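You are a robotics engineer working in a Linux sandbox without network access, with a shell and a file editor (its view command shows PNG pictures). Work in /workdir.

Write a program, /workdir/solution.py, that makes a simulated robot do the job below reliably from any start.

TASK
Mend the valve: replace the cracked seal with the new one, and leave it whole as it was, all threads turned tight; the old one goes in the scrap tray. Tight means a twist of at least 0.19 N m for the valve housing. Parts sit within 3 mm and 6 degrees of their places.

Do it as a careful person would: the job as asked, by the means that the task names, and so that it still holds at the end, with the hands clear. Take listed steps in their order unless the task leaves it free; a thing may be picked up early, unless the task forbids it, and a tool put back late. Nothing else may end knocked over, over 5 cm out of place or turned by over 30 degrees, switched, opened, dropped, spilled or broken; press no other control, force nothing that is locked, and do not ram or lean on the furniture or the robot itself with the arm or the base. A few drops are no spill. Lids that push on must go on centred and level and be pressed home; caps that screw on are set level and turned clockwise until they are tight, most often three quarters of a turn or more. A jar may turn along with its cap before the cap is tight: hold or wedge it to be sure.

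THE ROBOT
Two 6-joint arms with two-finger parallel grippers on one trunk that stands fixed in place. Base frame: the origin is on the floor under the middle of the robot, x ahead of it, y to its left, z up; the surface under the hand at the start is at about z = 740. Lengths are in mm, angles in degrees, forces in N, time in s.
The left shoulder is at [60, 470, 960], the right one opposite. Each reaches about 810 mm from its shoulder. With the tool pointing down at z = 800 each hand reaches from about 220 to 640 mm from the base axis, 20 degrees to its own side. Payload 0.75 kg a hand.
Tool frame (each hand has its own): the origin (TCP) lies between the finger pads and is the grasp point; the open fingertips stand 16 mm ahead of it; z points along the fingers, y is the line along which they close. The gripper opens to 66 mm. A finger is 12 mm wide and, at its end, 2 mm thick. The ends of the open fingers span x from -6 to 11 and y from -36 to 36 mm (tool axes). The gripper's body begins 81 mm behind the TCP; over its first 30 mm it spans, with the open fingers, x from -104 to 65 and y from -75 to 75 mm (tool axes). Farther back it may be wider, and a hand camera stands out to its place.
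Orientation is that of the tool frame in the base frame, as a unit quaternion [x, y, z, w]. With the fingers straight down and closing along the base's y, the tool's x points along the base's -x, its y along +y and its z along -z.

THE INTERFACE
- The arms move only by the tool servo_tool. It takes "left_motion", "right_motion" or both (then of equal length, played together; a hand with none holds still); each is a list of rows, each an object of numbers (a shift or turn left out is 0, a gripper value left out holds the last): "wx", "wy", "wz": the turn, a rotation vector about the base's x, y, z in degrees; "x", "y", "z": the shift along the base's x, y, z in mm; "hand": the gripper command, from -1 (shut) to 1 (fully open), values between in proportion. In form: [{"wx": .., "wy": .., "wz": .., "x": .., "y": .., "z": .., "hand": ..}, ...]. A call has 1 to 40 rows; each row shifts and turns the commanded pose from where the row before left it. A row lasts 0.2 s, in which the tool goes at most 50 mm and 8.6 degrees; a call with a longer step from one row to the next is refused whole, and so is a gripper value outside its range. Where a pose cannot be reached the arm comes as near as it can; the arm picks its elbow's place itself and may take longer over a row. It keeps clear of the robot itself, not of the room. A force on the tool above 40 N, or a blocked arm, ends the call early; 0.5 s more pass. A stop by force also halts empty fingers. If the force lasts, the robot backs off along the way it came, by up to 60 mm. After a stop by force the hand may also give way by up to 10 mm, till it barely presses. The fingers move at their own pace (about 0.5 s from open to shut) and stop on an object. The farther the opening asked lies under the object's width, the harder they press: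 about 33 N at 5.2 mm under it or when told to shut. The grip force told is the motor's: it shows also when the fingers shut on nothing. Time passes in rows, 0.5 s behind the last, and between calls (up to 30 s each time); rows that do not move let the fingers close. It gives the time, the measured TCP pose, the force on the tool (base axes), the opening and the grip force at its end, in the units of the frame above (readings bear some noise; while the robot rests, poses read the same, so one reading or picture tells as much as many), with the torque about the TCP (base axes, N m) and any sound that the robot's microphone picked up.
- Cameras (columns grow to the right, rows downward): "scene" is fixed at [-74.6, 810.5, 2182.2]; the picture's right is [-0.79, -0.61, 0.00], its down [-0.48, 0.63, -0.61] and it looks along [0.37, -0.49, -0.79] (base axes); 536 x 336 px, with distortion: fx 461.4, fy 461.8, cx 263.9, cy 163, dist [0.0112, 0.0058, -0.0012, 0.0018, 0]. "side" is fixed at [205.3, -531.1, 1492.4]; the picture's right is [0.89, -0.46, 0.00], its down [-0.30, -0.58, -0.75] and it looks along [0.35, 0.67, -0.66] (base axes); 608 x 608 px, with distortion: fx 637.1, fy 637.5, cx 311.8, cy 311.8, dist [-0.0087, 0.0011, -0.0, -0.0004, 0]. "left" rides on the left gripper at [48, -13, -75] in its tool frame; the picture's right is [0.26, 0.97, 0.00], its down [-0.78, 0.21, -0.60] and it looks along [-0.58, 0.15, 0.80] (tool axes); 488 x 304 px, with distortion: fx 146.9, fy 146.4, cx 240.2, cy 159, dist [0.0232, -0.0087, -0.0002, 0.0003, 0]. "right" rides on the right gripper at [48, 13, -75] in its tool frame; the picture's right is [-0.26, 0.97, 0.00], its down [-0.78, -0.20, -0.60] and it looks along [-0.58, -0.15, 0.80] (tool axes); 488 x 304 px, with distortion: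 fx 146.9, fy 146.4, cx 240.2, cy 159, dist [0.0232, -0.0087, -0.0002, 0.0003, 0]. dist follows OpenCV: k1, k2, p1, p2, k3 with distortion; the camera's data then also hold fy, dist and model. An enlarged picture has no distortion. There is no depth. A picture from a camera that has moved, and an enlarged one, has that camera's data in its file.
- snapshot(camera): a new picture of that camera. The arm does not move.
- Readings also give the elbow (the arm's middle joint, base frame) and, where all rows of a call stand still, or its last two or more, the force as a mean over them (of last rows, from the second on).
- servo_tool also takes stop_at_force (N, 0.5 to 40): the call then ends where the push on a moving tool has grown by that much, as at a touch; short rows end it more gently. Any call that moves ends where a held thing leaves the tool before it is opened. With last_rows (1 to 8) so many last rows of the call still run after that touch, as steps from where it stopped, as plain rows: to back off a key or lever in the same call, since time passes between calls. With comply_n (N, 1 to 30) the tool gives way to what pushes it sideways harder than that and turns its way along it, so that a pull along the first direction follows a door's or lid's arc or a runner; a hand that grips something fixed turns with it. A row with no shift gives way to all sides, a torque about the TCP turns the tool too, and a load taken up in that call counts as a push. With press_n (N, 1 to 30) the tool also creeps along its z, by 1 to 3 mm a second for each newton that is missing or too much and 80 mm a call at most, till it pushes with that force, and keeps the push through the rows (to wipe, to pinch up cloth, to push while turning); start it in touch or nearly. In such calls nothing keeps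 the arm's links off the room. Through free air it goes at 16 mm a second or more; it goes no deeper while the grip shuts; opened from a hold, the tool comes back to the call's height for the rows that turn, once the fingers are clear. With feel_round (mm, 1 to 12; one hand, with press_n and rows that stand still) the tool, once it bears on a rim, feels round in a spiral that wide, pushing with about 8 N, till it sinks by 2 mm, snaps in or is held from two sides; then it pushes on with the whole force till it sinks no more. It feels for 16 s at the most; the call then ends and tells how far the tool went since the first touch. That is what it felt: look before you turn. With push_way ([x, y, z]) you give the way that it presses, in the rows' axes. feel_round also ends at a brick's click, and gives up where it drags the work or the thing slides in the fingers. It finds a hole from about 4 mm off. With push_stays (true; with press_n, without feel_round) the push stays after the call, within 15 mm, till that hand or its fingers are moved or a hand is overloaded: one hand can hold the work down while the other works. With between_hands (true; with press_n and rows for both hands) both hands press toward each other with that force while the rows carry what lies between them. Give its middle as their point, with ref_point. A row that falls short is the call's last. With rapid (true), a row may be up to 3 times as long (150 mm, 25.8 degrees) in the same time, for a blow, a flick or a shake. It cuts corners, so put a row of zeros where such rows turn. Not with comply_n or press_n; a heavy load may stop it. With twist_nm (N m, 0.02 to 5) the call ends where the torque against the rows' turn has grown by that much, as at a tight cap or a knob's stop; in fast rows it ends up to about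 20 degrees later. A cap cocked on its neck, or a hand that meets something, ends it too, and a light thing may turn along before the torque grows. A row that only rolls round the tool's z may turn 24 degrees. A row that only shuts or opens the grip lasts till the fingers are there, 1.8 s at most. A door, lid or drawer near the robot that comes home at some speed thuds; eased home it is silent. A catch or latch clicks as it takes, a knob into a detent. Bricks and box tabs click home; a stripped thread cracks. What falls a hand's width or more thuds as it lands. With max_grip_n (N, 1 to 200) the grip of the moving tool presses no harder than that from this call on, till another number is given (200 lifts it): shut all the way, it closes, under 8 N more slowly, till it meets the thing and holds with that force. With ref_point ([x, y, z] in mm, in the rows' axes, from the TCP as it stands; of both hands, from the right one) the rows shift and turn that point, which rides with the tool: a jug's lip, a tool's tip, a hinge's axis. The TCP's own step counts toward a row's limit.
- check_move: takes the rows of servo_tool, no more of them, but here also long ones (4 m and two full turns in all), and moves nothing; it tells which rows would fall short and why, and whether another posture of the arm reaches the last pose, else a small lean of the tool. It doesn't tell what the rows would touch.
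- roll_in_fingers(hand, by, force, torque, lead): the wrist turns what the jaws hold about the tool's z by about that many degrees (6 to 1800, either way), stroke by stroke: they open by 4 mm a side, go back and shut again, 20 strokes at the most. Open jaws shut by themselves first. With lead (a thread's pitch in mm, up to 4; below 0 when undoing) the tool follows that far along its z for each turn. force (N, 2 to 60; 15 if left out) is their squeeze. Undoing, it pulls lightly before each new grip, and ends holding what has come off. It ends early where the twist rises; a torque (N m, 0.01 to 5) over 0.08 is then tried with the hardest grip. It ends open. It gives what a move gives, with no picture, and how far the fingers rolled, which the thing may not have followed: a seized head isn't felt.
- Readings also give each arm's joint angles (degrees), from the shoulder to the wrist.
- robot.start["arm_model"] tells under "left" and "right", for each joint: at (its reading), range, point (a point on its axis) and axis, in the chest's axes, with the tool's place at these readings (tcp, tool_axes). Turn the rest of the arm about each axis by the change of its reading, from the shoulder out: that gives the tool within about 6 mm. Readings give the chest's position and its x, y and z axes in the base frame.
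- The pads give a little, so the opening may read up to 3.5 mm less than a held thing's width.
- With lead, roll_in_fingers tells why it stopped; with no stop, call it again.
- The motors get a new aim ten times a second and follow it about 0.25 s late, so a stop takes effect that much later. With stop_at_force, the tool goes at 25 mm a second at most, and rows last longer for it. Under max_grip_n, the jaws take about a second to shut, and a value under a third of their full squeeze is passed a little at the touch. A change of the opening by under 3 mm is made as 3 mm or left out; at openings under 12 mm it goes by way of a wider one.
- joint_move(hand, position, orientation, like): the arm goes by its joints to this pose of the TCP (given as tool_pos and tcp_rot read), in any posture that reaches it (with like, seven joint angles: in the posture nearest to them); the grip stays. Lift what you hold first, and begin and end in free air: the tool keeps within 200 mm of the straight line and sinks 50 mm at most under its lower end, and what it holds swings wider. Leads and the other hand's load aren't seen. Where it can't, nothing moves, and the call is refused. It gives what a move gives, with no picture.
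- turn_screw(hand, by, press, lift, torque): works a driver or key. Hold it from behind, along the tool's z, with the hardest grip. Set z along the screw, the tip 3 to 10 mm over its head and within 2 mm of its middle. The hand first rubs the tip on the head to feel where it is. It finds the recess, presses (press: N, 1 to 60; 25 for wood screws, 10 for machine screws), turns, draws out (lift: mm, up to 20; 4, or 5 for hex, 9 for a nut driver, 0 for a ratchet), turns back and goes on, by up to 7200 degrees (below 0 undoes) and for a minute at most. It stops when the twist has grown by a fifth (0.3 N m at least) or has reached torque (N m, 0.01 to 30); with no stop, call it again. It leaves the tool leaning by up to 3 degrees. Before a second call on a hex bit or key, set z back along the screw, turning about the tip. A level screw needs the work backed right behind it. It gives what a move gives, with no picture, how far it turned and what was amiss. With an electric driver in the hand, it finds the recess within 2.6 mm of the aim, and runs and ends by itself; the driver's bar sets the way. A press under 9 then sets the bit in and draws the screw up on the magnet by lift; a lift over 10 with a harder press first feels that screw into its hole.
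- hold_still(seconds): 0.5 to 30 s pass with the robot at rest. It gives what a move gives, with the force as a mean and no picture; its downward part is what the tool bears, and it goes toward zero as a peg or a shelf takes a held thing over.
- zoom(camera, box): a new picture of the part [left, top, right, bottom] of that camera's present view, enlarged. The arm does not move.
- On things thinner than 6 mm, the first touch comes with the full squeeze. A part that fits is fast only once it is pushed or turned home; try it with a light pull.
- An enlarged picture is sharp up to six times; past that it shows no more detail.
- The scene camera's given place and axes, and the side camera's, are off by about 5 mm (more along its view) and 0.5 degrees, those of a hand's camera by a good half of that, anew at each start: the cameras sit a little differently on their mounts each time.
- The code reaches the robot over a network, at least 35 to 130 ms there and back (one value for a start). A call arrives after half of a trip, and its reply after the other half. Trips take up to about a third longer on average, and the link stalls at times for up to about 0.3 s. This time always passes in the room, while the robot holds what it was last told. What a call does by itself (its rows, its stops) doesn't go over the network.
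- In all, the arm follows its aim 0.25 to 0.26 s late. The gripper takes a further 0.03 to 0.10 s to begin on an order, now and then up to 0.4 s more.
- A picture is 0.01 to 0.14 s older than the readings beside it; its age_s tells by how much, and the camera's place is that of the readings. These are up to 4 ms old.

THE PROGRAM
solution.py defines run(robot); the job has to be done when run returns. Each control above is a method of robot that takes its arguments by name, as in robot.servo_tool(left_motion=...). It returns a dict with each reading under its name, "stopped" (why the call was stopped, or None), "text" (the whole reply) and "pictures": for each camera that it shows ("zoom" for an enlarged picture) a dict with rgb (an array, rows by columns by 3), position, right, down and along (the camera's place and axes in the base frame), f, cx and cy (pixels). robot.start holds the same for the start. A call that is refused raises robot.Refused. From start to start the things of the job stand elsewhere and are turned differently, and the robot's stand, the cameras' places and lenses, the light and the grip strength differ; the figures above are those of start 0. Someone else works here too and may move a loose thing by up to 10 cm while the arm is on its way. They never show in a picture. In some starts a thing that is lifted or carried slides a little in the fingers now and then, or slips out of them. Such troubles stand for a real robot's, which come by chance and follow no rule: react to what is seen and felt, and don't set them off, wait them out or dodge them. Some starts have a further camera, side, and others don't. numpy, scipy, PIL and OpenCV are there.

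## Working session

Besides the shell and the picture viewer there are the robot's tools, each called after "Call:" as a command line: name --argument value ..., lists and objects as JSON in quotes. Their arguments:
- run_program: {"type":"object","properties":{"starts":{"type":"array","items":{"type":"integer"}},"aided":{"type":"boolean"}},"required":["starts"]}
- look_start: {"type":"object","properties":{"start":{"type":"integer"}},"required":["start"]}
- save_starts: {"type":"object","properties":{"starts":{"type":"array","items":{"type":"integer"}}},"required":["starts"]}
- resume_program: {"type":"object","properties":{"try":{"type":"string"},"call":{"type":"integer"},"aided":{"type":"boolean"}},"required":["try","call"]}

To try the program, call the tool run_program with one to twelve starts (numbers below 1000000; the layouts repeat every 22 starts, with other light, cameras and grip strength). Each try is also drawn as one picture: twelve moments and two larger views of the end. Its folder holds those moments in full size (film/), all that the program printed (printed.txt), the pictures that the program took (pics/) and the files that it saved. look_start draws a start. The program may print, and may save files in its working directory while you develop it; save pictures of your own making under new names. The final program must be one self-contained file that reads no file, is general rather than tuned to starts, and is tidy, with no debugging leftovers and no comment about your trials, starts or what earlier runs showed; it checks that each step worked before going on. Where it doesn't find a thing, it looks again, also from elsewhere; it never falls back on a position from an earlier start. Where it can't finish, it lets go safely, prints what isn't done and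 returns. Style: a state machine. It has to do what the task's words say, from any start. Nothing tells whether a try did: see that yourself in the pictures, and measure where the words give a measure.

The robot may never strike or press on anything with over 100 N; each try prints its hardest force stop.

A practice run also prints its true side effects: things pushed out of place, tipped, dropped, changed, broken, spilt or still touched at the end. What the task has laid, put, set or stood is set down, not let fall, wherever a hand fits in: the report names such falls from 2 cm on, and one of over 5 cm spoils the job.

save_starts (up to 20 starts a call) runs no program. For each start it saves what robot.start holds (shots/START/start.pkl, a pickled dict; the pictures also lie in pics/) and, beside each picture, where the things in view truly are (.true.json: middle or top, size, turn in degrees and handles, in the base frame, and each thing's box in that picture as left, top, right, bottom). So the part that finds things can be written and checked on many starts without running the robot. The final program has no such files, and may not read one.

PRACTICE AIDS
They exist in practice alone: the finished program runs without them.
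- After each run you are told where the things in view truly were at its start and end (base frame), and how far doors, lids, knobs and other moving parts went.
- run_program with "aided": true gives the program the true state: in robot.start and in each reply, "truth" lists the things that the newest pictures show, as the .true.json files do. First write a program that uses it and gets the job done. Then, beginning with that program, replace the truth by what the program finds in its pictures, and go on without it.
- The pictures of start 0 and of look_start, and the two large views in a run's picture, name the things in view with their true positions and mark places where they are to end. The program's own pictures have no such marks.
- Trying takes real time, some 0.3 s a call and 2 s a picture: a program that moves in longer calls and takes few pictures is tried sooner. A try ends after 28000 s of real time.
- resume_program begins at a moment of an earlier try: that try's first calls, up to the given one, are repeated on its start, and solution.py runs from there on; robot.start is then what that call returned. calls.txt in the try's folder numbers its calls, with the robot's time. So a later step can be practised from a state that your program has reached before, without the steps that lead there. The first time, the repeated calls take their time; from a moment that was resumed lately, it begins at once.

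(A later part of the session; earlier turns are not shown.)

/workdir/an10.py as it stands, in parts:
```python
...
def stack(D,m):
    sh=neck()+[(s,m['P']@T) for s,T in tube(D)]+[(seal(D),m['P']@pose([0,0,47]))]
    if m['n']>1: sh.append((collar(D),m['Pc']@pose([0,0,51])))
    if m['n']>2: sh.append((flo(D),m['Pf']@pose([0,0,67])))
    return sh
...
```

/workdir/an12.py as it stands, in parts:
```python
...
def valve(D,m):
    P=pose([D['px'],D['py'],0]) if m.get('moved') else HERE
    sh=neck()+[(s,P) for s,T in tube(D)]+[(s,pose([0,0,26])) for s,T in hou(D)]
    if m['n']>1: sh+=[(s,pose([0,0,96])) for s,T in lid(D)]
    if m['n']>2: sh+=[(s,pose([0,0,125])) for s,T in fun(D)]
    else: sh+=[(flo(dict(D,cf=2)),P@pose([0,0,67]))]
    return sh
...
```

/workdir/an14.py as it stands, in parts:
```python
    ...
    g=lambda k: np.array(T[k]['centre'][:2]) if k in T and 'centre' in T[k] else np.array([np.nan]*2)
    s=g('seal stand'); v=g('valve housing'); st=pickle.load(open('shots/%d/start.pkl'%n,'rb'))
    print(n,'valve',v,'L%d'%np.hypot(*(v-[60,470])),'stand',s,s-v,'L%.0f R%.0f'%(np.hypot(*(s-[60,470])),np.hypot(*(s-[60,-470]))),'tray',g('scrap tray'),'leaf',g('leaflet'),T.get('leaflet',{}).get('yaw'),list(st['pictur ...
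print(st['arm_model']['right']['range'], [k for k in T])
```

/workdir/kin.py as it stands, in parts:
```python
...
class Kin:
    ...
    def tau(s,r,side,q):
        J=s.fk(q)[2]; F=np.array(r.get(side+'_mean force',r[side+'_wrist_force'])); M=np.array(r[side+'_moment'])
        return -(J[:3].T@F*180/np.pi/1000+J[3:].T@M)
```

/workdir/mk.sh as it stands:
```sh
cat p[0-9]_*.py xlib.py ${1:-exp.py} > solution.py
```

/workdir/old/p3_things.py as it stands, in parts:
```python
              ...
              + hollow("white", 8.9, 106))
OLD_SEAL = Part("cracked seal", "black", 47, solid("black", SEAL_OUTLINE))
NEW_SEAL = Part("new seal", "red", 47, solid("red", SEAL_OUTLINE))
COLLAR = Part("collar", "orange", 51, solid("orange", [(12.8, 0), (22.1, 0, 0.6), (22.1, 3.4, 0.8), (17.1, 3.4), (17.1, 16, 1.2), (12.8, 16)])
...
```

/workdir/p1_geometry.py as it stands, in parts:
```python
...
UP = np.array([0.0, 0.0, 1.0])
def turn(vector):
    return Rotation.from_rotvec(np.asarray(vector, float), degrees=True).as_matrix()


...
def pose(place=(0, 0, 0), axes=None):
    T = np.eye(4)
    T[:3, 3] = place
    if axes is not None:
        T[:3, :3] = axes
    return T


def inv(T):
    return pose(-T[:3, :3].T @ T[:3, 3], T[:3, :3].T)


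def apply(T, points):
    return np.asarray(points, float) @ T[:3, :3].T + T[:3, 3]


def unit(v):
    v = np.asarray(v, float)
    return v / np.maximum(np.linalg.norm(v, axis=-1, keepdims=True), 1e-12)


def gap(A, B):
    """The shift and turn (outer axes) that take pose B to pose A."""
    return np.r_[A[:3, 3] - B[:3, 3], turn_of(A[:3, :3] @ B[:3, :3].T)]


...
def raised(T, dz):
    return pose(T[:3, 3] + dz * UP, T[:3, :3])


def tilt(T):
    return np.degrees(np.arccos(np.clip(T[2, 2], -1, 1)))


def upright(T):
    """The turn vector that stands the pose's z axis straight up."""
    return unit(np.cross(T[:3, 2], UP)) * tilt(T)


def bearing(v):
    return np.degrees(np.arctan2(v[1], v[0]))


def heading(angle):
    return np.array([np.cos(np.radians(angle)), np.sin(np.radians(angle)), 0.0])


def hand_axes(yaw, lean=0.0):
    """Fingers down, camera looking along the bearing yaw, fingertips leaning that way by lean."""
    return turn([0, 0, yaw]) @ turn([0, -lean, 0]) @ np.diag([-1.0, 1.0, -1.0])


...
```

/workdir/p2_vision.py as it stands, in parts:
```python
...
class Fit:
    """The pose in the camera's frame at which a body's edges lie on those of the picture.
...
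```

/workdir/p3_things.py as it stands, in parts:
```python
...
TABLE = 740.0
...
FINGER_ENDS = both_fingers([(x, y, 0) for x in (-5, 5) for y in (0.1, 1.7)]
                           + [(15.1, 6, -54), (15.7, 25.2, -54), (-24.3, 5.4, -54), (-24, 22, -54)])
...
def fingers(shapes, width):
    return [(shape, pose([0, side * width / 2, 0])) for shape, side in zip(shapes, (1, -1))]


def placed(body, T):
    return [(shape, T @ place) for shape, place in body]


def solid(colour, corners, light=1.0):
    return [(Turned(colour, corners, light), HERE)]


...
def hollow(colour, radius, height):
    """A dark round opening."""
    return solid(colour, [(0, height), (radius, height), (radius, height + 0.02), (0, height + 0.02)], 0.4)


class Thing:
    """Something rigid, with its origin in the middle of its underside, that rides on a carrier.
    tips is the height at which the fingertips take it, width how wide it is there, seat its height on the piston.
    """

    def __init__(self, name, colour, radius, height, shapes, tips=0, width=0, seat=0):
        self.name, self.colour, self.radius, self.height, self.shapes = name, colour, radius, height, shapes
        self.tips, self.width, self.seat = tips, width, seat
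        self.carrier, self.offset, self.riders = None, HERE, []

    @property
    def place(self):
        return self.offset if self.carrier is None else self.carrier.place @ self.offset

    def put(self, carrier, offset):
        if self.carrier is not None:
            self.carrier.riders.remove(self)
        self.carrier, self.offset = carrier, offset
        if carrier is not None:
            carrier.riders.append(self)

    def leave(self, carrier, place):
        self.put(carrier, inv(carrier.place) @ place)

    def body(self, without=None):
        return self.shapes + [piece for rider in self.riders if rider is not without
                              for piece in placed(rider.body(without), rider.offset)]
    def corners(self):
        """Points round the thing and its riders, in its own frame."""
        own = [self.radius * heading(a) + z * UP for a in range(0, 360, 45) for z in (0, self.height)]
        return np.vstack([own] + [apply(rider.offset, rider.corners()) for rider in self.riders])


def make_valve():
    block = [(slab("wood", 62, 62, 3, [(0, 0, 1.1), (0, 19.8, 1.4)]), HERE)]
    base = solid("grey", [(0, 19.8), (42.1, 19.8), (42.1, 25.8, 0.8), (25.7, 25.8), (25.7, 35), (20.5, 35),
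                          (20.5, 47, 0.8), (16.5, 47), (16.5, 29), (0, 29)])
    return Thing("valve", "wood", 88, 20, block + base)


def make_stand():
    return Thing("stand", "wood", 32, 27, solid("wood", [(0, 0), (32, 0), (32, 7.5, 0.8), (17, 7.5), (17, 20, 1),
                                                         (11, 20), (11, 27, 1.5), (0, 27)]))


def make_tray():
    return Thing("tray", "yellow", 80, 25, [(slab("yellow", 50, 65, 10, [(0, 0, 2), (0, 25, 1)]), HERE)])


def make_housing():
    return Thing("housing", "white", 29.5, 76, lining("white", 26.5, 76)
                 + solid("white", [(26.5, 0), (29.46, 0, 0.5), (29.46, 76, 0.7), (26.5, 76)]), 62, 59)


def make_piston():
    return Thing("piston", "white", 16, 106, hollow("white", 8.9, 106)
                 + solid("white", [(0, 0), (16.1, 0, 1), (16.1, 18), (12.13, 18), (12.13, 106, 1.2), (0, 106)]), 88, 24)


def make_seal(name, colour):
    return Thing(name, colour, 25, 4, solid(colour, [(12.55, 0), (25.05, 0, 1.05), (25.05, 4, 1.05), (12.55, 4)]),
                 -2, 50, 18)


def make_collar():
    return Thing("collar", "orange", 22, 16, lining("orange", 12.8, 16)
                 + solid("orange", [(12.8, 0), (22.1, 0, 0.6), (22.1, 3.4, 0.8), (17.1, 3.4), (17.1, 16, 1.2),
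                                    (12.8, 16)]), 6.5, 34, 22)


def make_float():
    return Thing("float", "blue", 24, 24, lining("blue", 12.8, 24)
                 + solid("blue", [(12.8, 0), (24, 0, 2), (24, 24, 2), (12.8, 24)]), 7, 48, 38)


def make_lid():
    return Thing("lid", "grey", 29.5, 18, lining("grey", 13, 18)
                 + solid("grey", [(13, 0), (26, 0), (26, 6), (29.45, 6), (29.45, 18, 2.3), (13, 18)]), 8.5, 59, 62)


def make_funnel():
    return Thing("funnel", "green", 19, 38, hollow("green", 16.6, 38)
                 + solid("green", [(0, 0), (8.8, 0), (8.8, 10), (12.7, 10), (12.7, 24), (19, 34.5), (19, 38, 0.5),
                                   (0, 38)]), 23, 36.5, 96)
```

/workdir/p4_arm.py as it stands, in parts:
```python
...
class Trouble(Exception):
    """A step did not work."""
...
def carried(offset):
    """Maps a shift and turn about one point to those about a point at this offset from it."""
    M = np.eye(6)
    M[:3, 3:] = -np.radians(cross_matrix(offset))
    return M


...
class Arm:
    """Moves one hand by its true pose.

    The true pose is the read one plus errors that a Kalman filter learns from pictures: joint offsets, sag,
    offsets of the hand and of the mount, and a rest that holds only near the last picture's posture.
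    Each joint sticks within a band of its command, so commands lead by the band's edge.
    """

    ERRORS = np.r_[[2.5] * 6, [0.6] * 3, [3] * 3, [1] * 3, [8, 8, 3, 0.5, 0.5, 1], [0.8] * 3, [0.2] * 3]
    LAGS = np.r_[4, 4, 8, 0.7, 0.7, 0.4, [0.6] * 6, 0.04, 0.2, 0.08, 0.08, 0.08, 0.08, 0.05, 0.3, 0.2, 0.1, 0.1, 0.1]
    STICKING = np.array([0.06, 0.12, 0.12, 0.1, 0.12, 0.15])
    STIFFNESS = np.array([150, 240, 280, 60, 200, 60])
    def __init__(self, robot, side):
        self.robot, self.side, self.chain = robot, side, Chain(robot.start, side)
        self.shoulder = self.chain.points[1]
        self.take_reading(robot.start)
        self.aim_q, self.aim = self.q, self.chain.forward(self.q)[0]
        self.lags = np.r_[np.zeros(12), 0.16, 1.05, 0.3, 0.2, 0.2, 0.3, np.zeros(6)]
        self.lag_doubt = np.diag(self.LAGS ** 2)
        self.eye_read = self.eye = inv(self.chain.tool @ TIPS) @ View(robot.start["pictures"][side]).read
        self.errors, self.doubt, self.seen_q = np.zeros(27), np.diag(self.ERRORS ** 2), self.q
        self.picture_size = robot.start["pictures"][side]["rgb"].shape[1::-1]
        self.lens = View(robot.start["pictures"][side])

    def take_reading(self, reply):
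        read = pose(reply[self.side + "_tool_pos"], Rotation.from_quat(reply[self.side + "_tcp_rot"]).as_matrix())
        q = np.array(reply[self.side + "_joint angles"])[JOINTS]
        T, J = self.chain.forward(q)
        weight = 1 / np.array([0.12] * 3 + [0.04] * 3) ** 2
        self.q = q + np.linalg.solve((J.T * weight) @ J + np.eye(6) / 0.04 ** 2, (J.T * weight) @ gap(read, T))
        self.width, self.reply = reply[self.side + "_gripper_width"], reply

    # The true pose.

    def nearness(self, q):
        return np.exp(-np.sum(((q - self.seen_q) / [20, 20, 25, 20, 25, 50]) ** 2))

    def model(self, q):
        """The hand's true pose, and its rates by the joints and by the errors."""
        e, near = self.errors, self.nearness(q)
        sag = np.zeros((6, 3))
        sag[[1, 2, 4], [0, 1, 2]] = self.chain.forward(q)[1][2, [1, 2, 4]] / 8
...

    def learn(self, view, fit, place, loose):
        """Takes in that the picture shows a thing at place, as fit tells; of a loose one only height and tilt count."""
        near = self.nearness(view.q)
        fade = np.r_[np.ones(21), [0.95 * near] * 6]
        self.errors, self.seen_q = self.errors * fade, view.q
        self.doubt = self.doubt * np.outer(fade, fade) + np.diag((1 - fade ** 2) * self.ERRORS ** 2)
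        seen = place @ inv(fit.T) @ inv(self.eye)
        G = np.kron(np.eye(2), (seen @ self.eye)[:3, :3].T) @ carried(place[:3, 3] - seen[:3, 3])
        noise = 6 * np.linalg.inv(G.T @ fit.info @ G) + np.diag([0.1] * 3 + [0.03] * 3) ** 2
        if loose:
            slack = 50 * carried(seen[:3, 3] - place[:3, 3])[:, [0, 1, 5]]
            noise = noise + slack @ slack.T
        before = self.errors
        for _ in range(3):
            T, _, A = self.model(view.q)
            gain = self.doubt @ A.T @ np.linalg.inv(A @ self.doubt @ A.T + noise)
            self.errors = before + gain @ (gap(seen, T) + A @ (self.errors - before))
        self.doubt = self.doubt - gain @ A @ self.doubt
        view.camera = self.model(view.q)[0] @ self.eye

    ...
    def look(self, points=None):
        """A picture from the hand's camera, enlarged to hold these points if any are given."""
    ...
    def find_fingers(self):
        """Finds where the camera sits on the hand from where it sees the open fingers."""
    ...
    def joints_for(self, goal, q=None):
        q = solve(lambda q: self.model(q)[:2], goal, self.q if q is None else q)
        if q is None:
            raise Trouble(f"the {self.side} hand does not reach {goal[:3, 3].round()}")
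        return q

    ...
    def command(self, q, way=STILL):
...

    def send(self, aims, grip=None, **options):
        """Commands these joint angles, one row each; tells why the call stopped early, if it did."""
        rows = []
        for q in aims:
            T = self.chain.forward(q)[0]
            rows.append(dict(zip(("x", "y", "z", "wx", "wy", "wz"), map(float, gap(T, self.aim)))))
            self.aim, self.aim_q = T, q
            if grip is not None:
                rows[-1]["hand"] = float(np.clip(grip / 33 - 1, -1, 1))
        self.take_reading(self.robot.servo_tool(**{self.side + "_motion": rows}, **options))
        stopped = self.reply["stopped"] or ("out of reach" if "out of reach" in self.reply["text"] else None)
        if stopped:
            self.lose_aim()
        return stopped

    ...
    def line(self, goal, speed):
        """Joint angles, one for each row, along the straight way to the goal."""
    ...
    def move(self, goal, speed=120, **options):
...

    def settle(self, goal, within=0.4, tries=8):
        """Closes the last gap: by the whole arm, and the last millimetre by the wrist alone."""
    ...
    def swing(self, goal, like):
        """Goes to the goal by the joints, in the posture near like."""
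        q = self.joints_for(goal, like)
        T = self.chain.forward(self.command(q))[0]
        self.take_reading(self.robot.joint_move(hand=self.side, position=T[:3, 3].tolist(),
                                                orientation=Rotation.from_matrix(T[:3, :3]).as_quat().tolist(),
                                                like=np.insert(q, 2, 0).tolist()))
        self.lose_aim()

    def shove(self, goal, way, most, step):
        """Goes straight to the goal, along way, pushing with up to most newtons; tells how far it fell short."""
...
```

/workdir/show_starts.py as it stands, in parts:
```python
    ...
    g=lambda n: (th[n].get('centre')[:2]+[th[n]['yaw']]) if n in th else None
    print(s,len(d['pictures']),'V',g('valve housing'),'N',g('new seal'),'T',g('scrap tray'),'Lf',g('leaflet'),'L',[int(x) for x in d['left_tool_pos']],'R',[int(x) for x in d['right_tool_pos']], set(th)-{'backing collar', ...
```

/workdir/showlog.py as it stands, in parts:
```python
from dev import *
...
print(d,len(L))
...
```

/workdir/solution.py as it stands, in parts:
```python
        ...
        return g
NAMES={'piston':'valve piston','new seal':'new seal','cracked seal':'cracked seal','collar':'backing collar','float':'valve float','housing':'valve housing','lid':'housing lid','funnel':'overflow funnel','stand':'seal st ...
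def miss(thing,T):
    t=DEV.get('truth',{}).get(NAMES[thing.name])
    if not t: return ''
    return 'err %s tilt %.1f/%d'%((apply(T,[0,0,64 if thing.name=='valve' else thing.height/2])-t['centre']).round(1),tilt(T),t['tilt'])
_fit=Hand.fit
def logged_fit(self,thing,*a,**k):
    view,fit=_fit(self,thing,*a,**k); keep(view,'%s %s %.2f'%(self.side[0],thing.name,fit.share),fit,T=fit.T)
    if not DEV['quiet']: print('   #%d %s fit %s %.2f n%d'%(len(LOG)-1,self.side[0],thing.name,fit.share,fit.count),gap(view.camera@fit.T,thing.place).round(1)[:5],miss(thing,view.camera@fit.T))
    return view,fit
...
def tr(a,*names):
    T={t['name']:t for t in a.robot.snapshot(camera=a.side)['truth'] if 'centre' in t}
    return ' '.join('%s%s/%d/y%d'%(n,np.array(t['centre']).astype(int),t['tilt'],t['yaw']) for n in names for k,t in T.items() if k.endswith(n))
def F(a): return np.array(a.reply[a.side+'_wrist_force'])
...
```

View /workdir/start0/pics/000_side.png

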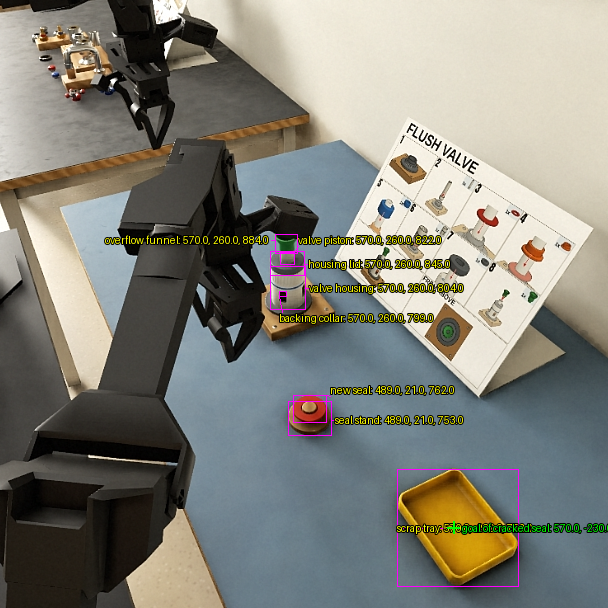

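```bash
cd /workdir && cp p4_arm.py p5_hands.py xlib.py old/ && python3 - <<'E'
import re
s=open('p4_arm.py').read()
s=s.replace("""        self.shoulder = self.chain.points[1]
""","""        self.shoulder, self.partner = self.chain.points[1], None
""")
s=s.replace("""    # The true pose.
""","""    def call(self, name, **arguments):
        reply = getattr(self.robot, name)(**arguments)
        self.take_reading(reply)
        self.partner.take_reading(reply)

    # The true pose.
""")
s=s.replace('''    def learn(self, view, fit, place, loose):
        """Takes in that the picture shows a thing at place, as fit tells; of a loose one only height and tilt count."""
''','''    def learn(self, view, fit, place, unknown):
        """Takes in that the picture shows a thing at place, as fit tells, but for the unknown shifts and turns."""
''')
s=s.replace('''        noise = 6 * np.linalg.inv(G.T @ fit.info @ G) + np.diag([0.1] * 3 + [0.03] * 3) ** 2
        if loose:
            slack = 50 * carried(seen[:3, 3] - place[:3, 3])[:, [0, 1, 5]]
            noise = noise + slack @ slack.T
''','''        slack = 50 * carried(seen[:3, 3] - place[:3, 3])[:, unknown]
        noise = 6 * np.linalg.inv(G.T @ fit.info @ G) + np.diag([0.1] * 3 + [0.03] * 3) ** 2 + slack @ slack.T
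''')
s=s.replace('''        self.take_reading(self.robot.servo_tool(**{self.side + "_motion": rows}, **options))
''','''        self.call("servo_tool", **{self.side + "_motion": rows}, **options)
''')
s=s.replace('''        self.take_reading(self.robot.joint_move(hand=self.side, position=T[:3, 3].tolist(),
                                                orientation=Rotation.from_matrix(T[:3, :3]).as_quat().tolist(),
                                                like=np.insert(q, 2, 0).tolist()))
''','''        self.call("joint_move", hand=self.side, position=T[:3, 3].tolist(),
                  orientation=Rotation.from_matrix(T[:3, :3]).as_quat().tolist(), like=np.insert(q, 2, 0).tolist())
''')
open('p4_arm.py','w').write(s)

s=open('p2_vision.py').read()
s+='''

def best_fit(view, body, guess, spread, others=()):
    """The fit from the guess; where that is poor, the best of those from a ring round it."""
    best = Fit(view, body, guess, spread, others)
    for angle in range(0, 360, 45) if spread[0] >= 8 else ():
        if best.share > 0.75 and best.count > 40:
            break
        fit = Fit(view, body, pose(spread[0] * heading(angle)) @ guess, spread, others)
        best = max(best, fit, key=lambda f: f.share * f.count)
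    return best
'''
open('p2_vision.py','w').write(s)

s=open('p3_things.py').read()
s=s.replace('''    def put(self, carrier, offset):''','''    @property
    def spot(self):
        return self.place[:3, 3]

    @property
    def top(self):
        return apply(self.place, self.corners())[:, 2].max()

    def put(self, carrier, offset):''')
s+='''

# The piston's dark bore and the black seal as they show from below, against any light background.
UNDERSIDE = (hollow("black", 9, -0.05) + solid("table", [(0, 0), (16.1, 0, 1), (16.1, 18), (0, 18)])
             + placed(make_seal("seal", "black").shapes, pose(18 * UP)))
'''
open('p3_things.py','w').write(s)
E
cat > p5_hands.py <<'E'
# ---------------------------------------------------------------- what a hand can do

HAND_BODY = [(45, 0), (65, 35), (120, 85)]  # radius, and the height over the fingertips at which it begins


def stood(T, z=TABLE):
    """The pose set upright at this height."""
    return pose([T[0, 3], T[1, 3], z], turn(upright(T)) @ T[:3, :3])


def turned_about(T, point, vector):
    return pose(point) @ pose(axes=turn(vector)) @ pose(-np.asarray(point, float)) @ T


def along(T, distance):
    return T @ pose(distance * UP)


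def aligned(axis, target):
    """The least turn that takes one unit vector to another."""
    return turn(unit(np.cross(axis, target)) * np.degrees(np.arccos(np.clip(axis @ target, -1, 1))))


class Hand(Arm):
    """An arm that sees, takes and lays the things on a table."""

    def __init__(self, robot, side, table):
        super().__init__(robot, side)
        self.table, self.riders = table, []

    @property
    def held(self):
        return self.riders[0] if self.riders else None

    def heard(self, sound):
        return any(line.startswith("heard") and sound in line for line in self.reply["text"].split("\n"))

    def distance(self, point):
        return np.linalg.norm((point - self.shoulder)[:2])

    def axes_at(self, point, lean=0.0, twist=0.0):
        """The hand's axes with its camera looking away from the shoulder."""
        return hand_axes(bearing(point - self.shoulder) + twist, lean)

    def over(self, thing, height, lean=0.0, twist=0.0):
        """The hand's pose with the fingertips on the thing's axis."""
        place = along(thing.place, height)
        return pose(place[:3, 3], aligned(UP, place[:3, 2]) @ self.axes_at(thing.spot, lean, twist))

    # Seeing.

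    def fit(self, thing, shift, tip, body=None):
        """Looks at a thing that may be off by shift (mm) and tip (degrees), and fits its shape."""
        place, widen = thing.place, 1 + shift / thing.radius
        view = self.look(apply(place, thing.corners() * [widen, widen, 1]))
        others = [piece for other in self.table.riders + self.riders + self.partner.riders
                  if other is not thing and np.linalg.norm((other.spot - thing.spot)[:2]) < 200
                  for piece in placed(other.body(thing), other.place)]
        if self.partner.held:
            others += placed(fingers(FINGER_ENDS, self.partner.width), self.partner.place)
        spin, eye = tip if isinstance(thing.shapes[0][0], Block) else 0.01, inv(view.camera)
        return view, best_fit(view, body or thing.body(), eye @ place, [shift] * 3 + [tip, tip, spin],
                              placed(others, eye))

    def sight(self, thing, shift=5, tip=1.5, loose=True):
        """Looks at a thing that stands on the table, and learns from it where it and the hand are."""
        view, fit = self.fit(thing, shift, tip)
        if fit.share < 0.55 or fit.count < 25:
            return False
        place = stood(view.camera @ fit.T, thing.spot[2])
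        self.learn(view, fit, place if loose else thing.place, [0, 1, 5] if loose else [])
        if loose:
            thing.leave(thing.carrier, stood(view.camera @ fit.T, thing.spot[2]))
        return True

    def measure(self, thing):
        """Measures how a thing lies in the fingers of either hand."""
        for shift, tip in ((3, 4), (8, 12)):
            view, fit = self.fit(thing, shift, tip)
            if fit.share > 0.5 and fit.count >= 25:
                thing.leave(thing.carrier, view.camera @ fit.T)
                return
        raise Trouble(f"the {thing.name} is not in the hand as it should be")

    # Moving.

    def straight(self, goal, speed=120, **options):
        stopped = self.move(goal, speed, **options)
        if stopped:
            raise Trouble(stopped)

    def clear_height(self, a, b):
        """How high the fingertips must be to pass from a to b over all that is in the way."""
        body = list(HAND_BODY)
        if self.held:
            body.append((self.held.radius + 8, apply(self.held.place, self.held.corners())[:, 2].min() - self.place[2, 3]))
        way = a[:2] + np.linspace(0, 1, 40)[:, None] * (b - a)[:2]
        tops = [(np.linalg.norm(way - thing.spot[:2], axis=1).min() - thing.radius, thing.top)
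                for thing in self.table.riders + self.partner.riders] + [(0, TABLE + 5)]
        return 15 + max(top - height for far, top in tops for radius, height in body if far < radius)

    def go(self, goal, speed=120):
        """Goes to the goal: up, across and down as far as needed."""
        here = self.place
        height = self.clear_height(here[:3, 3], goal[:3, 3])
        if np.linalg.norm((goal - here)[:2, 3]) > 12:
            if here[2, 3] < height - 3:
                self.straight(raised(here, height - here[2, 3]), min(speed, 60))
            if goal[2, 3] < height - 3:
                self.straight(raised(goal, height - goal[2, 3]), speed)
                speed = min(speed, 60)
        self.straight(goal, speed)

    def rise(self, height, speed=50):
        self.straight(raised(self.place, height - self.place[2, 3]), speed, free=False)

    def carrying(self, place, axes):
        """The hand's pose, with about these axes, that has the held thing on the axis of place."""
        T = pose(axes=axes) @ self.held.offset
        R = aligned(T[:3, 2], place[:3, 2])
        return pose(place[:3, 3] - R @ T[:3, 3], R @ axes)

    # Taking and laying.

    def jaws(self, width, force=200):
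        self.send([self.aim_q] * (3 if width else 8), grip=width, max_grip_n=force)

    def close_on(self, thing, width=None):
        self.jaws(0)
        if not -4 < self.width - (width or thing.width) < 2:
            raise Trouble(f"the fingers missed the {thing.name}")

    def release(self, carrier, place=None):
        thing = self.held
        thing.leave(carrier, thing.place if place is None else place)
        self.jaws(66)

    def grasp(self, thing, tips, lean=0.0, twist=0.0):
        """Comes down over a thing whose place is known, and takes it."""
        self.straight(self.over(thing, tips + 6, lean, twist), 30)
        self.settle(self.over(thing, tips + 6, lean, twist), 0.6)
        self.straight(self.over(thing, tips, lean, twist), 15, free=False)
        self.close_on(thing)
        thing.leave(self, thing.place)

    def pick(self, thing, lean=0.0):
        """Takes a thing up from where it lies."""
        for above, shift in ((45, 10), (15, 3)):
            self.go(self.over(thing, thing.top - thing.spot[2] + above, lean))
            if not self.sight(thing, shift):
                raise Trouble(f"the {thing.name} is not where it was")
        self.grasp(thing, max(thing.tips, TABLE - 0.5 - thing.spot[2]), lean)
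        self.rise(self.place[2, 3] + 25, 30)
        self.measure(thing)

    def lay(self, spot, floor=TABLE, twist=0.0):
        """Sets the held thing down on a spot and lets go."""
        thing, axes = self.held, self.axes_at(spot, twist=twist)
        place = pose([*spot[:2], floor])
        self.go(self.carrying(raised(place, 30), axes), 90)
        self.measure(thing)
        self.straight(self.carrying(raised(place, 6), axes), 30)
        self.straight(self.carrying(raised(place, -2.5), axes), 15, free=False)
        self.release(self.table, stood(thing.place, floor))
        self.rise(thing.top + 25)
E
cat > p7_job.py <<'E'
# ---------------------------------------------------------------- the job

MEETING = np.array([400, 60, TABLE + 150])  # where the right hand holds the piston by its foot
ASIDE = np.array([480, -180, TABLE + 170])  # where it waits with it
RIGHT_REST = np.array([330, -280, TABLE + 220])
RIGHT_TURNING = np.array([500, -160, TABLE + 220])
FINGERS_DOWN, FINGERS_LEVEL = np.array([35, 0, 108, 0, 75, 0.0]), np.array([45, 20, 130, 0, -70, 0.0])
LEVEL = 105  # the lean at which the fingers pass under the seal
REACH = 575  # from the shoulder, with the fingers straight down


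class Job:
    def __init__(self, robot):
        self.table = Thing("table", "table", 0, 0, [])
        self.left, self.right = Hand(robot, "left", self.table), Hand(robot, "right", self.table)
        self.left.partner, self.right.partner = self.right, self.left
        self.valve, self.stand, self.tray = make_valve(), make_stand(), make_tray()
        self.housing, self.piston, self.lid = make_housing(), make_piston(), make_lid()
        self.collar, self.float, self.funnel = make_collar(), make_float(), make_funnel()
        self.old, self.new = make_seal("cracked seal", "black"), make_seal("new seal", "red")
        for thing, height in ((self.housing, 26), (self.piston, 29), (self.lid, 96)):
            thing.put(self.valve, pose(height * UP))
        for thing in (self.old, self.collar, self.float, self.funnel):
            thing.put(self.piston, pose(thing.seat * UP))
        self.new.put(self.stand, pose(20 * UP))

    def free_spot(self, thing, wish, hands, keep_off=()):
        """The spot nearest to wish at which these hands have room to lay and take the thing."""
        x, y = np.meshgrid(np.arange(300, self.valve.spot[0] + 1, 10), np.arange(-200, 701, 10))
        spots = np.stack([x.ravel(), y.ravel(), np.full(x.size, TABLE)], 1)
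        lack = np.zeros(len(spots))
        for hand in hands:
            far = np.linalg.norm((spots - hand.shoulder)[:, :2], axis=1)
            lack += np.maximum(far - REACH, 0) + np.maximum(290 - far, 0)
        rooms = [(other.spot, other.radius + (125 if max(other.top - TABLE, thing.height) > 80 else 70))
                 for other in self.table.riders if other is not thing]
        for point, room in rooms + list(keep_off):
            lack += np.maximum(room - np.linalg.norm((spots - point)[:, :2], axis=1), 0)
        return spots[np.argmin(20 * lack + np.linalg.norm((spots - wish)[:, :2], axis=1))]

    def park(self):
        hand = self.left
        thing = hand.held
        wish = hand.shoulder + 380 * heading(bearing(self.valve.spot - hand.shoulder) + 35)
        hand.lay(self.free_spot(thing, wish, [hand], [(MEETING, 180), (self.work_spot, 145)]))
        hand.sight(thing)

    def relay(self, hand):
        thing = hand.held
        hand.lay(self.free_spot(thing, np.array([330, 0, TABLE]), [self.left, self.right]))
        hand.sight(thing)

    # The states; each returns the next.

    def learn_arms(self):
        left, right, at = self.left, self.right, self.valve.spot
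        right.straight(pose(RIGHT_REST, right.axes_at(RIGHT_REST)))
        left.straight(pose(at + [-50, 0, 220], hand_axes(0)))
        if not (left.find_fingers() and right.find_fingers()):
            raise Trouble("the fingers do not show")
        left.sight(self.valve, 20, 5, False)
        for offset, yaw, lean in (([-90, 90, 130], -40, 0), ([-80, -50, 160], 30, 15), ([0, 0, 190], 0, 0)):
            left.straight(pose(at + offset, hand_axes(yaw, lean)))
            left.sight(self.valve, loose=False)
        wish = left.shoulder + 400 * heading(bearing(at - left.shoulder) - 15)
        self.work_spot = self.free_spot(self.piston, wish, [left], [(np.array([330, 0, TABLE]), 200)])
        return self.pull_funnel

    def pull_funnel(self):
        hand, funnel = self.left, self.funnel
        hand.go(hand.over(funnel, 60))
        hand.sight(self.valve, loose=False)
        hand.grasp(funnel, funnel.tips)
        start = hand.place
        cocked = turned_about(start, apply(funnel.place, 10 * UP), [3, 0, 0])
        for height in range(1, 40):
            q = hand.joints_for(raised(cocked, height))
            hand.send([hand.command(q, np.clip((q - hand.q) / 0.05, -1, 1))] * 2)
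            if hand.heard("pop"):
                break
        hand.straight(raised(start, 32), 30, free=False)
        hand.measure(funnel)
        self.park()
        return self.lift_stack

    def lift_stack(self):
        hand, piston = self.left, self.piston
        hand.go(hand.over(piston, 135))
        hand.sight(self.valve, loose=False)
        hand.grasp(piston, piston.tips)
        self.lid.put(piston, pose(self.lid.seat * UP))
        if hand.shove(raised(hand.place, 88), UP, 25, 3) > 5:
            raise Trouble("the piston does not come out")
        return self.hand_over

    def hand_over(self):
        left, right, piston = self.left, self.right, self.piston
        left.go(left.carrying(pose(MEETING), left.axes_at(MEETING)), 80)
        right.swing(pose(RIGHT_TURNING, right.axes_at(RIGHT_TURNING, 80)), FINGERS_LEVEL)
        axes = right.axes_at(MEETING, LEVEL)
        ahead = unit(axes[:, 2] * [1, 1, 0])
        right.straight(pose(MEETING - 110 * ahead + 20 * UP, axes))
        for back, shift, tip in ((70, 15, 4), (35, 4, 2)):
            right.straight(pose(piston.spot - back * ahead + 8 * UP, axes), 60)
            view, fit = right.fit(piston, shift, tip, UNDERSIDE)
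            if fit.share < 0.6:
                raise Trouble("the piston's foot does not show")
            right.learn(view, fit, piston.place, [5])
        right.straight(pose(piston.spot - 22 * ahead + 8 * UP, axes), 30)
        right.straight(pose(piston.spot + 5 * ahead + 8 * UP, axes), 30)
        right.close_on(piston, 32)
        left.release(right)
        left.rise(piston.top + 25)
        return self.strip

    def strip(self):
        hand, piston = self.left, self.piston
        ring = max(piston.riders, key=lambda rider: rider.seat)
        twist = (bearing(self.right.shoulder - MEETING) - bearing(MEETING - hand.shoulder)) % 180 - 90
        hand.go(hand.over(piston, piston.height + 25, twist=twist))
        hand.measure(piston)
        hand.grasp(ring, ring.tips, twist=twist)
        axis = piston.place[:3, 2]
        hand.straight(turned_about(hand.place, ring.spot, -11 * axis), 30, free=False)
        goal = pose(axis * (piston.height + 10 - ring.seat)) @ hand.place
        if hand.shove(goal, axis, 20, 3) > 5:
            raise Trouble(f"the {ring.name} sticks on the tube")
        hand.measure(ring)
        if ring is not self.old:
            self.park()
            return self.strip
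        hand.rise(piston.top + 25)
        self.right.straight(pose(ASIDE, self.right.axes_at(ASIDE, LEVEL)), 80)
        self.relay(hand)
        return self.stand_piston

    def stand_piston(self):
        left, right, piston = self.left, self.right, self.piston
        left.go(pose(MEETING + (piston.height + 35) * UP, left.axes_at(MEETING)))
        right.straight(right.carrying(pose(MEETING), right.axes_at(MEETING, LEVEL)), 80)
        left.measure(piston)
        left.grasp(piston, piston.tips)
        right.jaws(66)
        right.straight(pose(-70 * unit(right.place[:3, 2] * [1, 1, 0])) @ right.place, 50)
        left.lay(self.work_spot)
        left.sight(piston)
        right.straight(pose(RIGHT_TURNING, right.axes_at(RIGHT_TURNING, 80)))
        right.swing(pose(RIGHT_REST, right.axes_at(RIGHT_REST)), FINGERS_DOWN)
        return None
E
cat > xlib.py <<'E'
import pickle, io, sys, copyreg, os
np.set_printoptions(precision=2,suppress=True,linewidth=200)
LOG=[]; DEV=dict(n=0,quiet=False)
def keep(view,tag,fit=None,**k):
    LOG.append(dict(tag=tag,rgb=view.rgb,f=view.f,c=view.c,dist=view.dist,hidden=view.hidden,camera=view.camera,marks=getattr(fit,'marks',None),good=getattr(fit,'good',None),**k))
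def flush(): pickle.dump(LOG,open('log.pkl','wb'))
class Counted:
    def __init__(s,robot): s.r=robot; s.start=robot.start; s.Refused=robot.Refused
    def __getattr__(s,k):
        if k.startswith('__') or k=='r': raise AttributeError(k)
        f=getattr(s.r,k)
        def g(*a,**kw):
            DEV['n']+=1; r=f(*a,**kw)
            if 'truth' in r and r.get('pictures'): DEV['truth']={t['name']:t for t in r['truth'] if 'centre' in t}
            snd=[l for l in r['text'].split('\n') if l.startswith('heard')]
            if snd or r.get('stopped') or 'out of reach' in r['text']: print('   ! call',DEV['n'],k,snd or '',(r.get('stopped') or '')[:90],'REACH' if 'out of reach' in r['text'] else '')
            return r
        return g
NAMES={'piston':'valve piston','new seal':'new seal','cracked seal':'cracked seal','collar':'backing collar','float':'valve float','housing':'valve housing','lid':'housing lid','funnel':'overflow funnel','stand':'seal stand','tray':'scrap tray','valve':'valve housing'}
def miss(thing,T):
    t=DEV.get('truth',{}).get(NAMES[thing.name])
    if not t: return ''
    return 'err %s tilt %.1f/%d'%((apply(T,[0,0,64 if thing.name=='valve' else thing.height/2])-t['centre']).round(1),tilt(T),t['tilt'])
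_fit=Hand.fit
def logged_fit(self,thing,*a,**k):
    view,fit=_fit(self,thing,*a,**k); keep(view,'%s %s %.2f'%(self.side[0],thing.name,fit.share),fit,T=fit.T,guess=thing.place,n=DEV['n'])
    if not DEV['quiet']: print('   #%d %s %s %.2f n%d'%(len(LOG)-1,self.side[0],thing.name,fit.share,fit.count),gap(view.camera@fit.T,thing.place).round(1)[:5],miss(thing,view.camera@fit.T))
    return view,fit
Hand.fit=logged_fit
_shove=Hand.shove
def logged_shove(self,*a,**k):
    n=DEV['n']; r=_shove(self,*a,**k)
    if not DEV['quiet']: print('   shove',DEV['n']-n,'calls, short %.1f'%r)
    return r
Hand.shove=logged_shove
def tr(a,*names):
    T={t['name']:t for t in a.robot.snapshot(camera=a.side).get('truth',[]) if 'centre' in t}
    return ' '.join('%s%s/%d/y%d'%(n,np.array(t['centre']).astype(int),t['tilt'],t['yaw']) for n in names for k,t in T.items() if k.endswith(n))
def F(a): return np.array(a.reply[a.side+'_wrist_force'])
def status(a,tag=''):
    H=a.place; print(tag,'t',a.reply['t'],H[:3,3].round(1),'q',a.q.round(),'F',F(a),'M',a.reply[a.side+'_moment'],'w',a.width)
def snap(a,tag,pts=None): keep(a.look(pts),tag)
class P(pickle.Pickler):
    def persistent_id(s,o):
        if isinstance(o,Counted): return 'robot'
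        if isinstance(o,type) and globals().get(o.__name__) is o and o.__module__==Hand.__module__: return o.__name__
def save(name,obj):
    f=io.BytesIO(); P(f).dump((obj,DEV['n'])); open(name+'.pkl','wb').write(f.getvalue())
def restore(robot,path):
    u=pickle.Unpickler(open(path,'rb')); c=Counted(robot); u.persistent_load=lambda k: c if k=='robot' else globals()[k]
    obj,DEV['n']=u.load(); return obj
def run(robot):
    try: test(robot)
    finally: flush()
def setup(robot):
    j=Job(Counted(robot))
    T={t['name']:t for t in robot.start['truth'] if 'centre' in t}
    for t in (j.valve,j.stand,j.tray): t.put(j.table,pose([*T[NAMES[t.name]]['centre'][:2],TABLE]))
    return j
def resume(robot,tr,call):
    import glob
    j,name=restore(robot,glob.glob('/workdir/runs/%s*/cp%d.pkl'%(tr,call))[0]); return j,getattr(j,name)
def drive(j,state,until=None):
    while state is not None:
        print('==',state.__name__,'call',DEV['n'],'t',j.left.reply['t']); save('cp%d'%DEV['n'],(j,state.__name__))
        if state.__name__==until: break
        state=state()
E
cat > exp.py <<'E'
def test(robot):
    j=setup(robot); drive(j,j.learn_arms)
E
sh mk.sh
```

```text
(no output)
```

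Call:
run_program --starts '[3]' --aided true

```text
start 3: the program crashed; ended at 173 s after 100 calls; force stops 0; side effects: fv piston is still touched; fv lid is still touched; picture: runs/049_start3/film.png
truly, at the start (base frame, mm): valve piston middle [520.0, 310.0, 822.0], turned -90.0 degrees; new seal middle [368.0, 131.0, 762.0], turned -86.0 degrees; backing collar middle [520.0, 310.0, 799.0], turned -90.0 degrees; valve housing middle [520.0, 310.0, 804.0], turned -90.0 degrees; housing lid middle [520.0, 310.0, 845.0], turned -90.0 degrees; overflow funnel middle [520.0, 310.0, 884.0], turned -90.0 degrees; cracked seal middle [520.0, 310.0, 789.0], turned -90.0 degrees; scrap top [520.0, -180.0, 744.0], turned -90.0 degrees; seal stand middle [368.0, 131.0, 753.0], turned -86.0 degrees; scrap tray middle [520.0, -180.0, 752.0], turned -90.0 degrees
truly, at the end (base frame, mm): valve piston middle [401.0, 59.0, 944.0], turned -122.0 degrees; new seal middle [368.0, 131.0, 762.0], turned -86.0 degrees; backing collar middle [401.0, 60.0, 921.0], turned -122.0 degrees; valve float middle [401.0, 59.0, 941.0], turned -122.0 degrees; valve housing middle [520.0, 310.0, 804.0], turned -90.0 degrees; housing lid middle [401.0, 59.0, 1016.0], turned -133.0 degrees; overflow funnel middle [432.0, 570.0, 759.0], turned -56.0 degrees; cracked seal middle [401.0, 60.0, 911.0], turned -122.0 degrees; scrap top [520.0, -180.0, 744.0], turned -90.0 degrees; seal stand middle [368.0, 131.0, 753.0], turned -86.0 degrees; scrap tray middle [520.0, -180.0, 752.0], turned -90.0 degrees; leaflet middle [758.0, 148.0, 873.0], turned -97.0 degrees
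== learn_arms call 0 t 0.0
   #0 l valve 0.94 n348 [ 5.5  5.6 -0.1  0.9 -1.2] err [ 4.2  4.5 -0.2] tilt 1.5/0
   #1 l valve 0.92 n323 [1.2 0.2 0.4 0.5 0.1] err [ 1.3 -0.4  0.4] tilt 0.5/0
   #2 l valve 0.88 n308 [-0.2 -0.3 -0.1 -0.2  0.2] err [-0.  -0.  -0.1] tilt 0.3/0
   #3 l valve 0.96 n345 [ 0.  -0.2  0.1  0.  -0.2] err [-0.2 -0.2  0.1] tilt 0.2/0
== pull_funnel call 11 t 22.3
   #4 l valve 0.96 n341 [ 0.2  0.4 -0.1 -0.  -0. ] err [ 0.2  0.4 -0.1] tilt 0.1/0
   ! call 28 servo_tool ['heard: pop']  
   #5 l funnel 0.84 n193 [-0.9 -0.4  1.2 -0.9  0.3] err [-0.2  0.   0.7] tilt 1.0/1
   #6 l funnel 0.92 n209 [ 0.1  0.2 -0.3 -0.1 -0.1] err [-0.6 -0.9  0.6] tilt 0.2/1
   #7 l funnel 0.93 n269 [ 0.8  0.4 -0.2 -0.2  0.1] err [-0.4 -0.5 -0.2] tilt 0.2/0
== lift_stack call 38 t 70.4
   #8 l valve 0.95 n299 [ 0.1  0.1 -0.4  0.1 -0.2] err [-0.1 -0.1 -0.4] tilt 0.2/0
   ! call 49 servo_tool ['heard: pop']  
   shove 31 calls, short -1.0
== hand_over call 75 t 121.5
   #9 r piston 0.99 n134 [13.2 -3.3 -2.3 -2.6 -2.5] err [10.9 -1.7 -2.8] tilt 3.8/0
   #10 r piston 0.87 n168 [-1.7  0.3 -0.3 -0.2  0.4] err [-1.3  0.6 -0.6] tilt 0.4/0
== strip call 87 t 151.7
   #11 l piston 0.75 n263 [-3.3 -1.8  0.7 -1.1  2.3] err [-0.7 -1.9  0.7] tilt 2.5/1
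Traceback (most recent call last):
  File "solution.py", line 1140, in run
    try: test(robot)
         ~~~~^^^^^^^
  File "solution.py", line 1156, in test
    j=setup(robot); drive(j,j.learn_arms)
                    ~~~~~^^^^^^^^^^^^^^^^
  File "solution.py", line 1154, in drive
    state=state()
  File "solution.py", line 1064, in strip
    if hand.shove(goal, axis, 20, 3) > 5:
       ~~~~~~~~~~^^^^^^^^^^^^^^^^^^^
  File "solution.py", line 1119, in logged_shove
    n=DEV['n']; r=_shove(self,*a,**k)
                  ~~~~~~^^^^^^^^^^^^^
  File "solution.py", line 752, in shove
    q = self.joints_for(nudged(pose(goal[:3, 3] - max(left - step, 0) * way, goal[:3, :3]), trim))
  File "solution.py", line 657, in joints_for
    raise Trouble(f"the {self.side} hand does not reach {goal[:3, 3].round()}")
<run_path>.Trouble: the left hand does not reach [ 404.   58. 1021.]
```

```bash
cd /workdir && python3 - <<'E'
s=open('p7_job.py').read()
s=s.replace("np.array([400, 60, TABLE + 150])","np.array([360, 130, TABLE + 150])")
s=s.replace("""        left.lay(self.work_spot)
        left.sight(piston)
        right.straight(pose(RIGHT_TURNING, right.axes_at(RIGHT_TURNING, 80)))
        right.swing(pose(RIGHT_REST, right.axes_at(RIGHT_REST)), FINGERS_DOWN)
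""","""        right.straight(pose(RIGHT_TURNING, right.axes_at(RIGHT_TURNING, 80)))
        right.swing(pose(RIGHT_REST, right.axes_at(RIGHT_REST)), FINGERS_DOWN)
        left.lay(self.work_spot)
        left.sight(piston)
""")
s=s.replace("        return None\n","""        return self.scrap_seal

    def scrap_seal(self):
        hand, tray = self.right, self.tray
        self.left.go(self.left.over(self.valve, 190))
        hand.pick(self.old)
        hand.go(hand.over(tray, 110))
        hand.sight(tray, 15, 3)
        hand.lay(tray.spot, TABLE + 4)
        hand.go(pose(RIGHT_REST, hand.axes_at(RIGHT_REST)))
        return None
""")
open('p7_job.py','w').write(s)
E
cat > exp.py <<'E'
def test(robot):
    j,s=resume(robot,'049',75); drive(j,s)
E
sh mk.sh
```

```text
(no output)
```

Call:
resume_program --try "049_start3" --call 75 --aided true

```text
start 3: the program crashed; ended at 565 s after 236 calls; force stops 0; side effects: fv worn is still touched; picture: runs/050_start3/film.png
truly, at the start (base frame, mm): valve piston middle [520.0, 310.0, 822.0], turned -90.0 degrees; new seal middle [368.0, 131.0, 762.0], turned -86.0 degrees; backing collar middle [520.0, 310.0, 799.0], turned -90.0 degrees; valve housing middle [520.0, 310.0, 804.0], turned -90.0 degrees; housing lid middle [520.0, 310.0, 845.0], turned -90.0 degrees; overflow funnel middle [520.0, 310.0, 884.0], turned -90.0 degrees; cracked seal middle [520.0, 310.0, 789.0], turned -90.0 degrees; scrap top [520.0, -180.0, 744.0], turned -90.0 degrees; seal stand middle [368.0, 131.0, 753.0], turned -86.0 degrees; scrap tray middle [520.0, -180.0, 752.0], turned -90.0 degrees
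truly, at the end (base frame, mm): valve piston middle [302.0, 278.0, 793.0], turned -112.0 degrees; new seal middle [368.0, 131.0, 762.0], turned -86.0 degrees; backing collar middle [393.0, 490.0, 748.0], turned -91.0 degrees; valve housing middle [520.0, 310.0, 804.0], turned -90.0 degrees; housing lid middle [352.0, 611.0, 749.0], turned -68.0 degrees; overflow funnel middle [432.0, 570.0, 759.0], turned -56.0 degrees; cracked seal middle [332.0, 1.0, 742.0], turned -165.0 degrees; scrap top [520.0, -180.0, 744.0], turned -90.0 degrees; seal stand middle [368.0, 131.0, 753.0], turned -86.0 degrees; scrap tray middle [520.0, -180.0, 752.0], turned -90.0 degrees; leaflet middle [758.0, 148.0, 873.0], turned -97.0 degrees
5 n304 [-0.5  0.2  0.1 -0.2 -0.2] err [-0.2 -0.2  0.8] tilt 0.5/1
   #9 l float 0.75 n240 [ 0.3 -0.3  0.2 -0.4 -0.1] err [-0.6 -0.4  0.2] tilt 0.4/0
== strip call 168 t 297.9
   #10 l piston 0.89 n271 [-0.3  2.1  0.3  1.   0.3] err [0.4 0.9 0.5] tilt 0.6/0
   shove 32 calls, short 0.1
   #11 l collar 0.87 n282 [-0.7  0.   0.4  0.2  0.5] err [0.4 0.5 0.8] tilt 0.4/1
   #12 l collar 0.88 n285 [ 0.6  0.  -0.2 -0.1 -0.3] err [-0.1  0.2 -0.1] tilt 0.3/1
   #13 l collar 0.94 n310 [-0.7 -0.2 -0.6  0.   0.4] err [-1.  -0.2 -0.6] tilt 0.4/0
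== strip call 218 t 386.0
   #14 l piston 0.91 n211 [ 0.2  0.2  0.3  0.3 -0.2] err [0.7 0.6 1.1] tilt 0.6/0
   shove 37 calls, short -2.1
   #15 l cracked seal 0.89 n250 [-0.5  0.4 -0.3  0.3  0.1] err [0.2 0.7 1.2] tilt 1.0/1
   #16 l cracked seal 1.00 n304 [ 0.   0.1  0.1 -0.3 -0.1] err [-0.5  0.1  1.9] tilt 0.1/1
   #17 l cracked seal 0.86 n267 [ 0.1 -0.3  2.3 -0.2  0.1] err [-0.4 -0.3  2.3] tilt 0.2/0
== stand_piston call 275 t 481.1
   #18 l piston 0.91 n168 [-0.1 -0.7 -0.8  0.1 -0.3] err [ 0.3  0.3 -0.1] tilt 0.1/0
   #19 l piston 0.82 n136 [-0.8  0.2  0.2 -0.3  0.2] err [-0.3 -0.1  0.6] tilt 0.3/1
   #20 l piston 0.95 n182 [ 0.8  0.   0.2 -0.2 -0.4] err [-0.1 -0.1  0.2] tilt 0.4/0
== scrap_seal call 300 t 541.5
   #21 r cracked seal 0.95 n229 [-3.5 -0.7 -1.4  0.2  0.4] err [-4.3 -0.8 -1.4] tilt 0.5/0
   #22 r cracked seal 0.95 n305 [-0.1  0.   0.3  0.  -0. ] err [-3.3 -2.   0.3] tilt 0.0/0
Traceback (most recent call last):
  File "solution.py", line 1150, in run
    try: test(robot)
         ~~~~^^^^^^^
  File "solution.py", line 1166, in test
    j,s=resume(robot,'049',75); drive(j,s)
                                ~~~~~^^^^^
  File "solution.py", line 1164, in drive
    state=state()
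  File "solution.py", line 1092, in scrap_seal
    hand.pick(self.old)
    ~~~~~~~~~^^^^^^^^^^
  File "solution.py", line 925, in pick
    self.grasp(thing, max(thing.tips, TABLE - 0.5 - thing.spot[2]), lean)
    ~~~~~~~~~~^^^^^^^^^^^^^^^^^^^^^^^^^^^^^^^^^^^^^^^^^^^^^^^^^^^^^^^^^^^
  File "solution.py", line 916, in grasp
    self.close_on(thing)
    ~~~~~~~~~~~~~^^^^^^^
  File "solution.py", line 904, in close_on
    raise Trouble(f"the fingers missed the {thing.name}")
<run_path>.Trouble: the fingers missed the cracked seal
```

```bash
cd /workdir && head -22 runs/050_start3/printed.txt; tail -4 runs/050_start3/calls.txt; python3 showlog.py 050 "[2,6,14,17,21,22]"
```

```text
== hand_over call 75 t 121.5
   #0 r piston 0.96 n131 [13.7 -2.7 -1.4 -2.4 -2.6] err [11.3 -1.1 -1.7] tilt 3.5/0
   #1 r piston 0.88 n172 [-2.   0.1 -0.3 -0.2  0.2] err [-1.7 -0.2 -0.5] tilt 0.2/0
== strip call 87 t 151.7
   #2 l piston 0.80 n275 [-3.  -2.   0.4 -1.6  1.5] err [-1.5 -0.7  0.1] tilt 2.1/1
   shove 19 calls, short -1.1
   #3 l lid 0.78 n249 [ 1.  -0.1 -0.1  0.6 -2.6] err [ 0.1  0.7 -0.3] tilt 1.8/2
   #4 l lid 0.62 n201 [-0.4 -0.1  0.2 -0.2 -0.1] err [-0.2 -0.3 -0.3] tilt 0.5/0
   #5 l lid 0.67 n211 [ 0.1  0.  -0.1 -0.3 -0.1] err [-0.6 -1.1 -0.1] tilt 0.3/0
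== strip call 122 t 212.8
   #6 l piston 0.73 n211 [ 4.5 -0.2  0.3 -0.  -2.1] err [ 0.6 -0.3  0.2] tilt 1.5/0
   shove 27 calls, short -1.3
   #7 l float 0.89 n286 [-0.4  0.5 -0.4  1.3  0.1] err [0.3 1.1 0.1] tilt 0.3/0
   #8 l float 0.95 n304 [-0.5  0.2  0.1 -0.2 -0.2] err [-0.2 -0.2  0.8] tilt 0.5/1
   #9 l float 0.75 n240 [ 0.3 -0.3  0.2 -0.4 -0.1] err [-0.6 -0.4  0.2] tilt 0.4/0
== strip call 168 t 297.9
   #10 l piston 0.89 n271 [-0.3  2.1  0.3  1.   0.3] err [0.4 0.9 0.5] tilt 0.6/0
   shove 32 calls, short 0.1
   #11 l collar 0.87 n282 [-0.7  0.   0.4  0.2  0.5] err [0.4 0.5 0.8] tilt 0.4/1
   #12 l collar 0.88 n285 [ 0.6  0.  -0.2 -0.1 -0.3] err [-0.1  0.2 -0.1] tilt 0.3/1
   #13 l collar 0.94 n310 [-0.7 -0.2 -0.6  0.   0.4] err [-1.  -0.2 -0.6] tilt 0.4/0
== strip call 218 t 386.0
308 558.8 s servo_tool
309 560.6 s servo_tool
310 562.7 s servo_tool
311 565.1 s servo_tool
runs/050_start3 23
```

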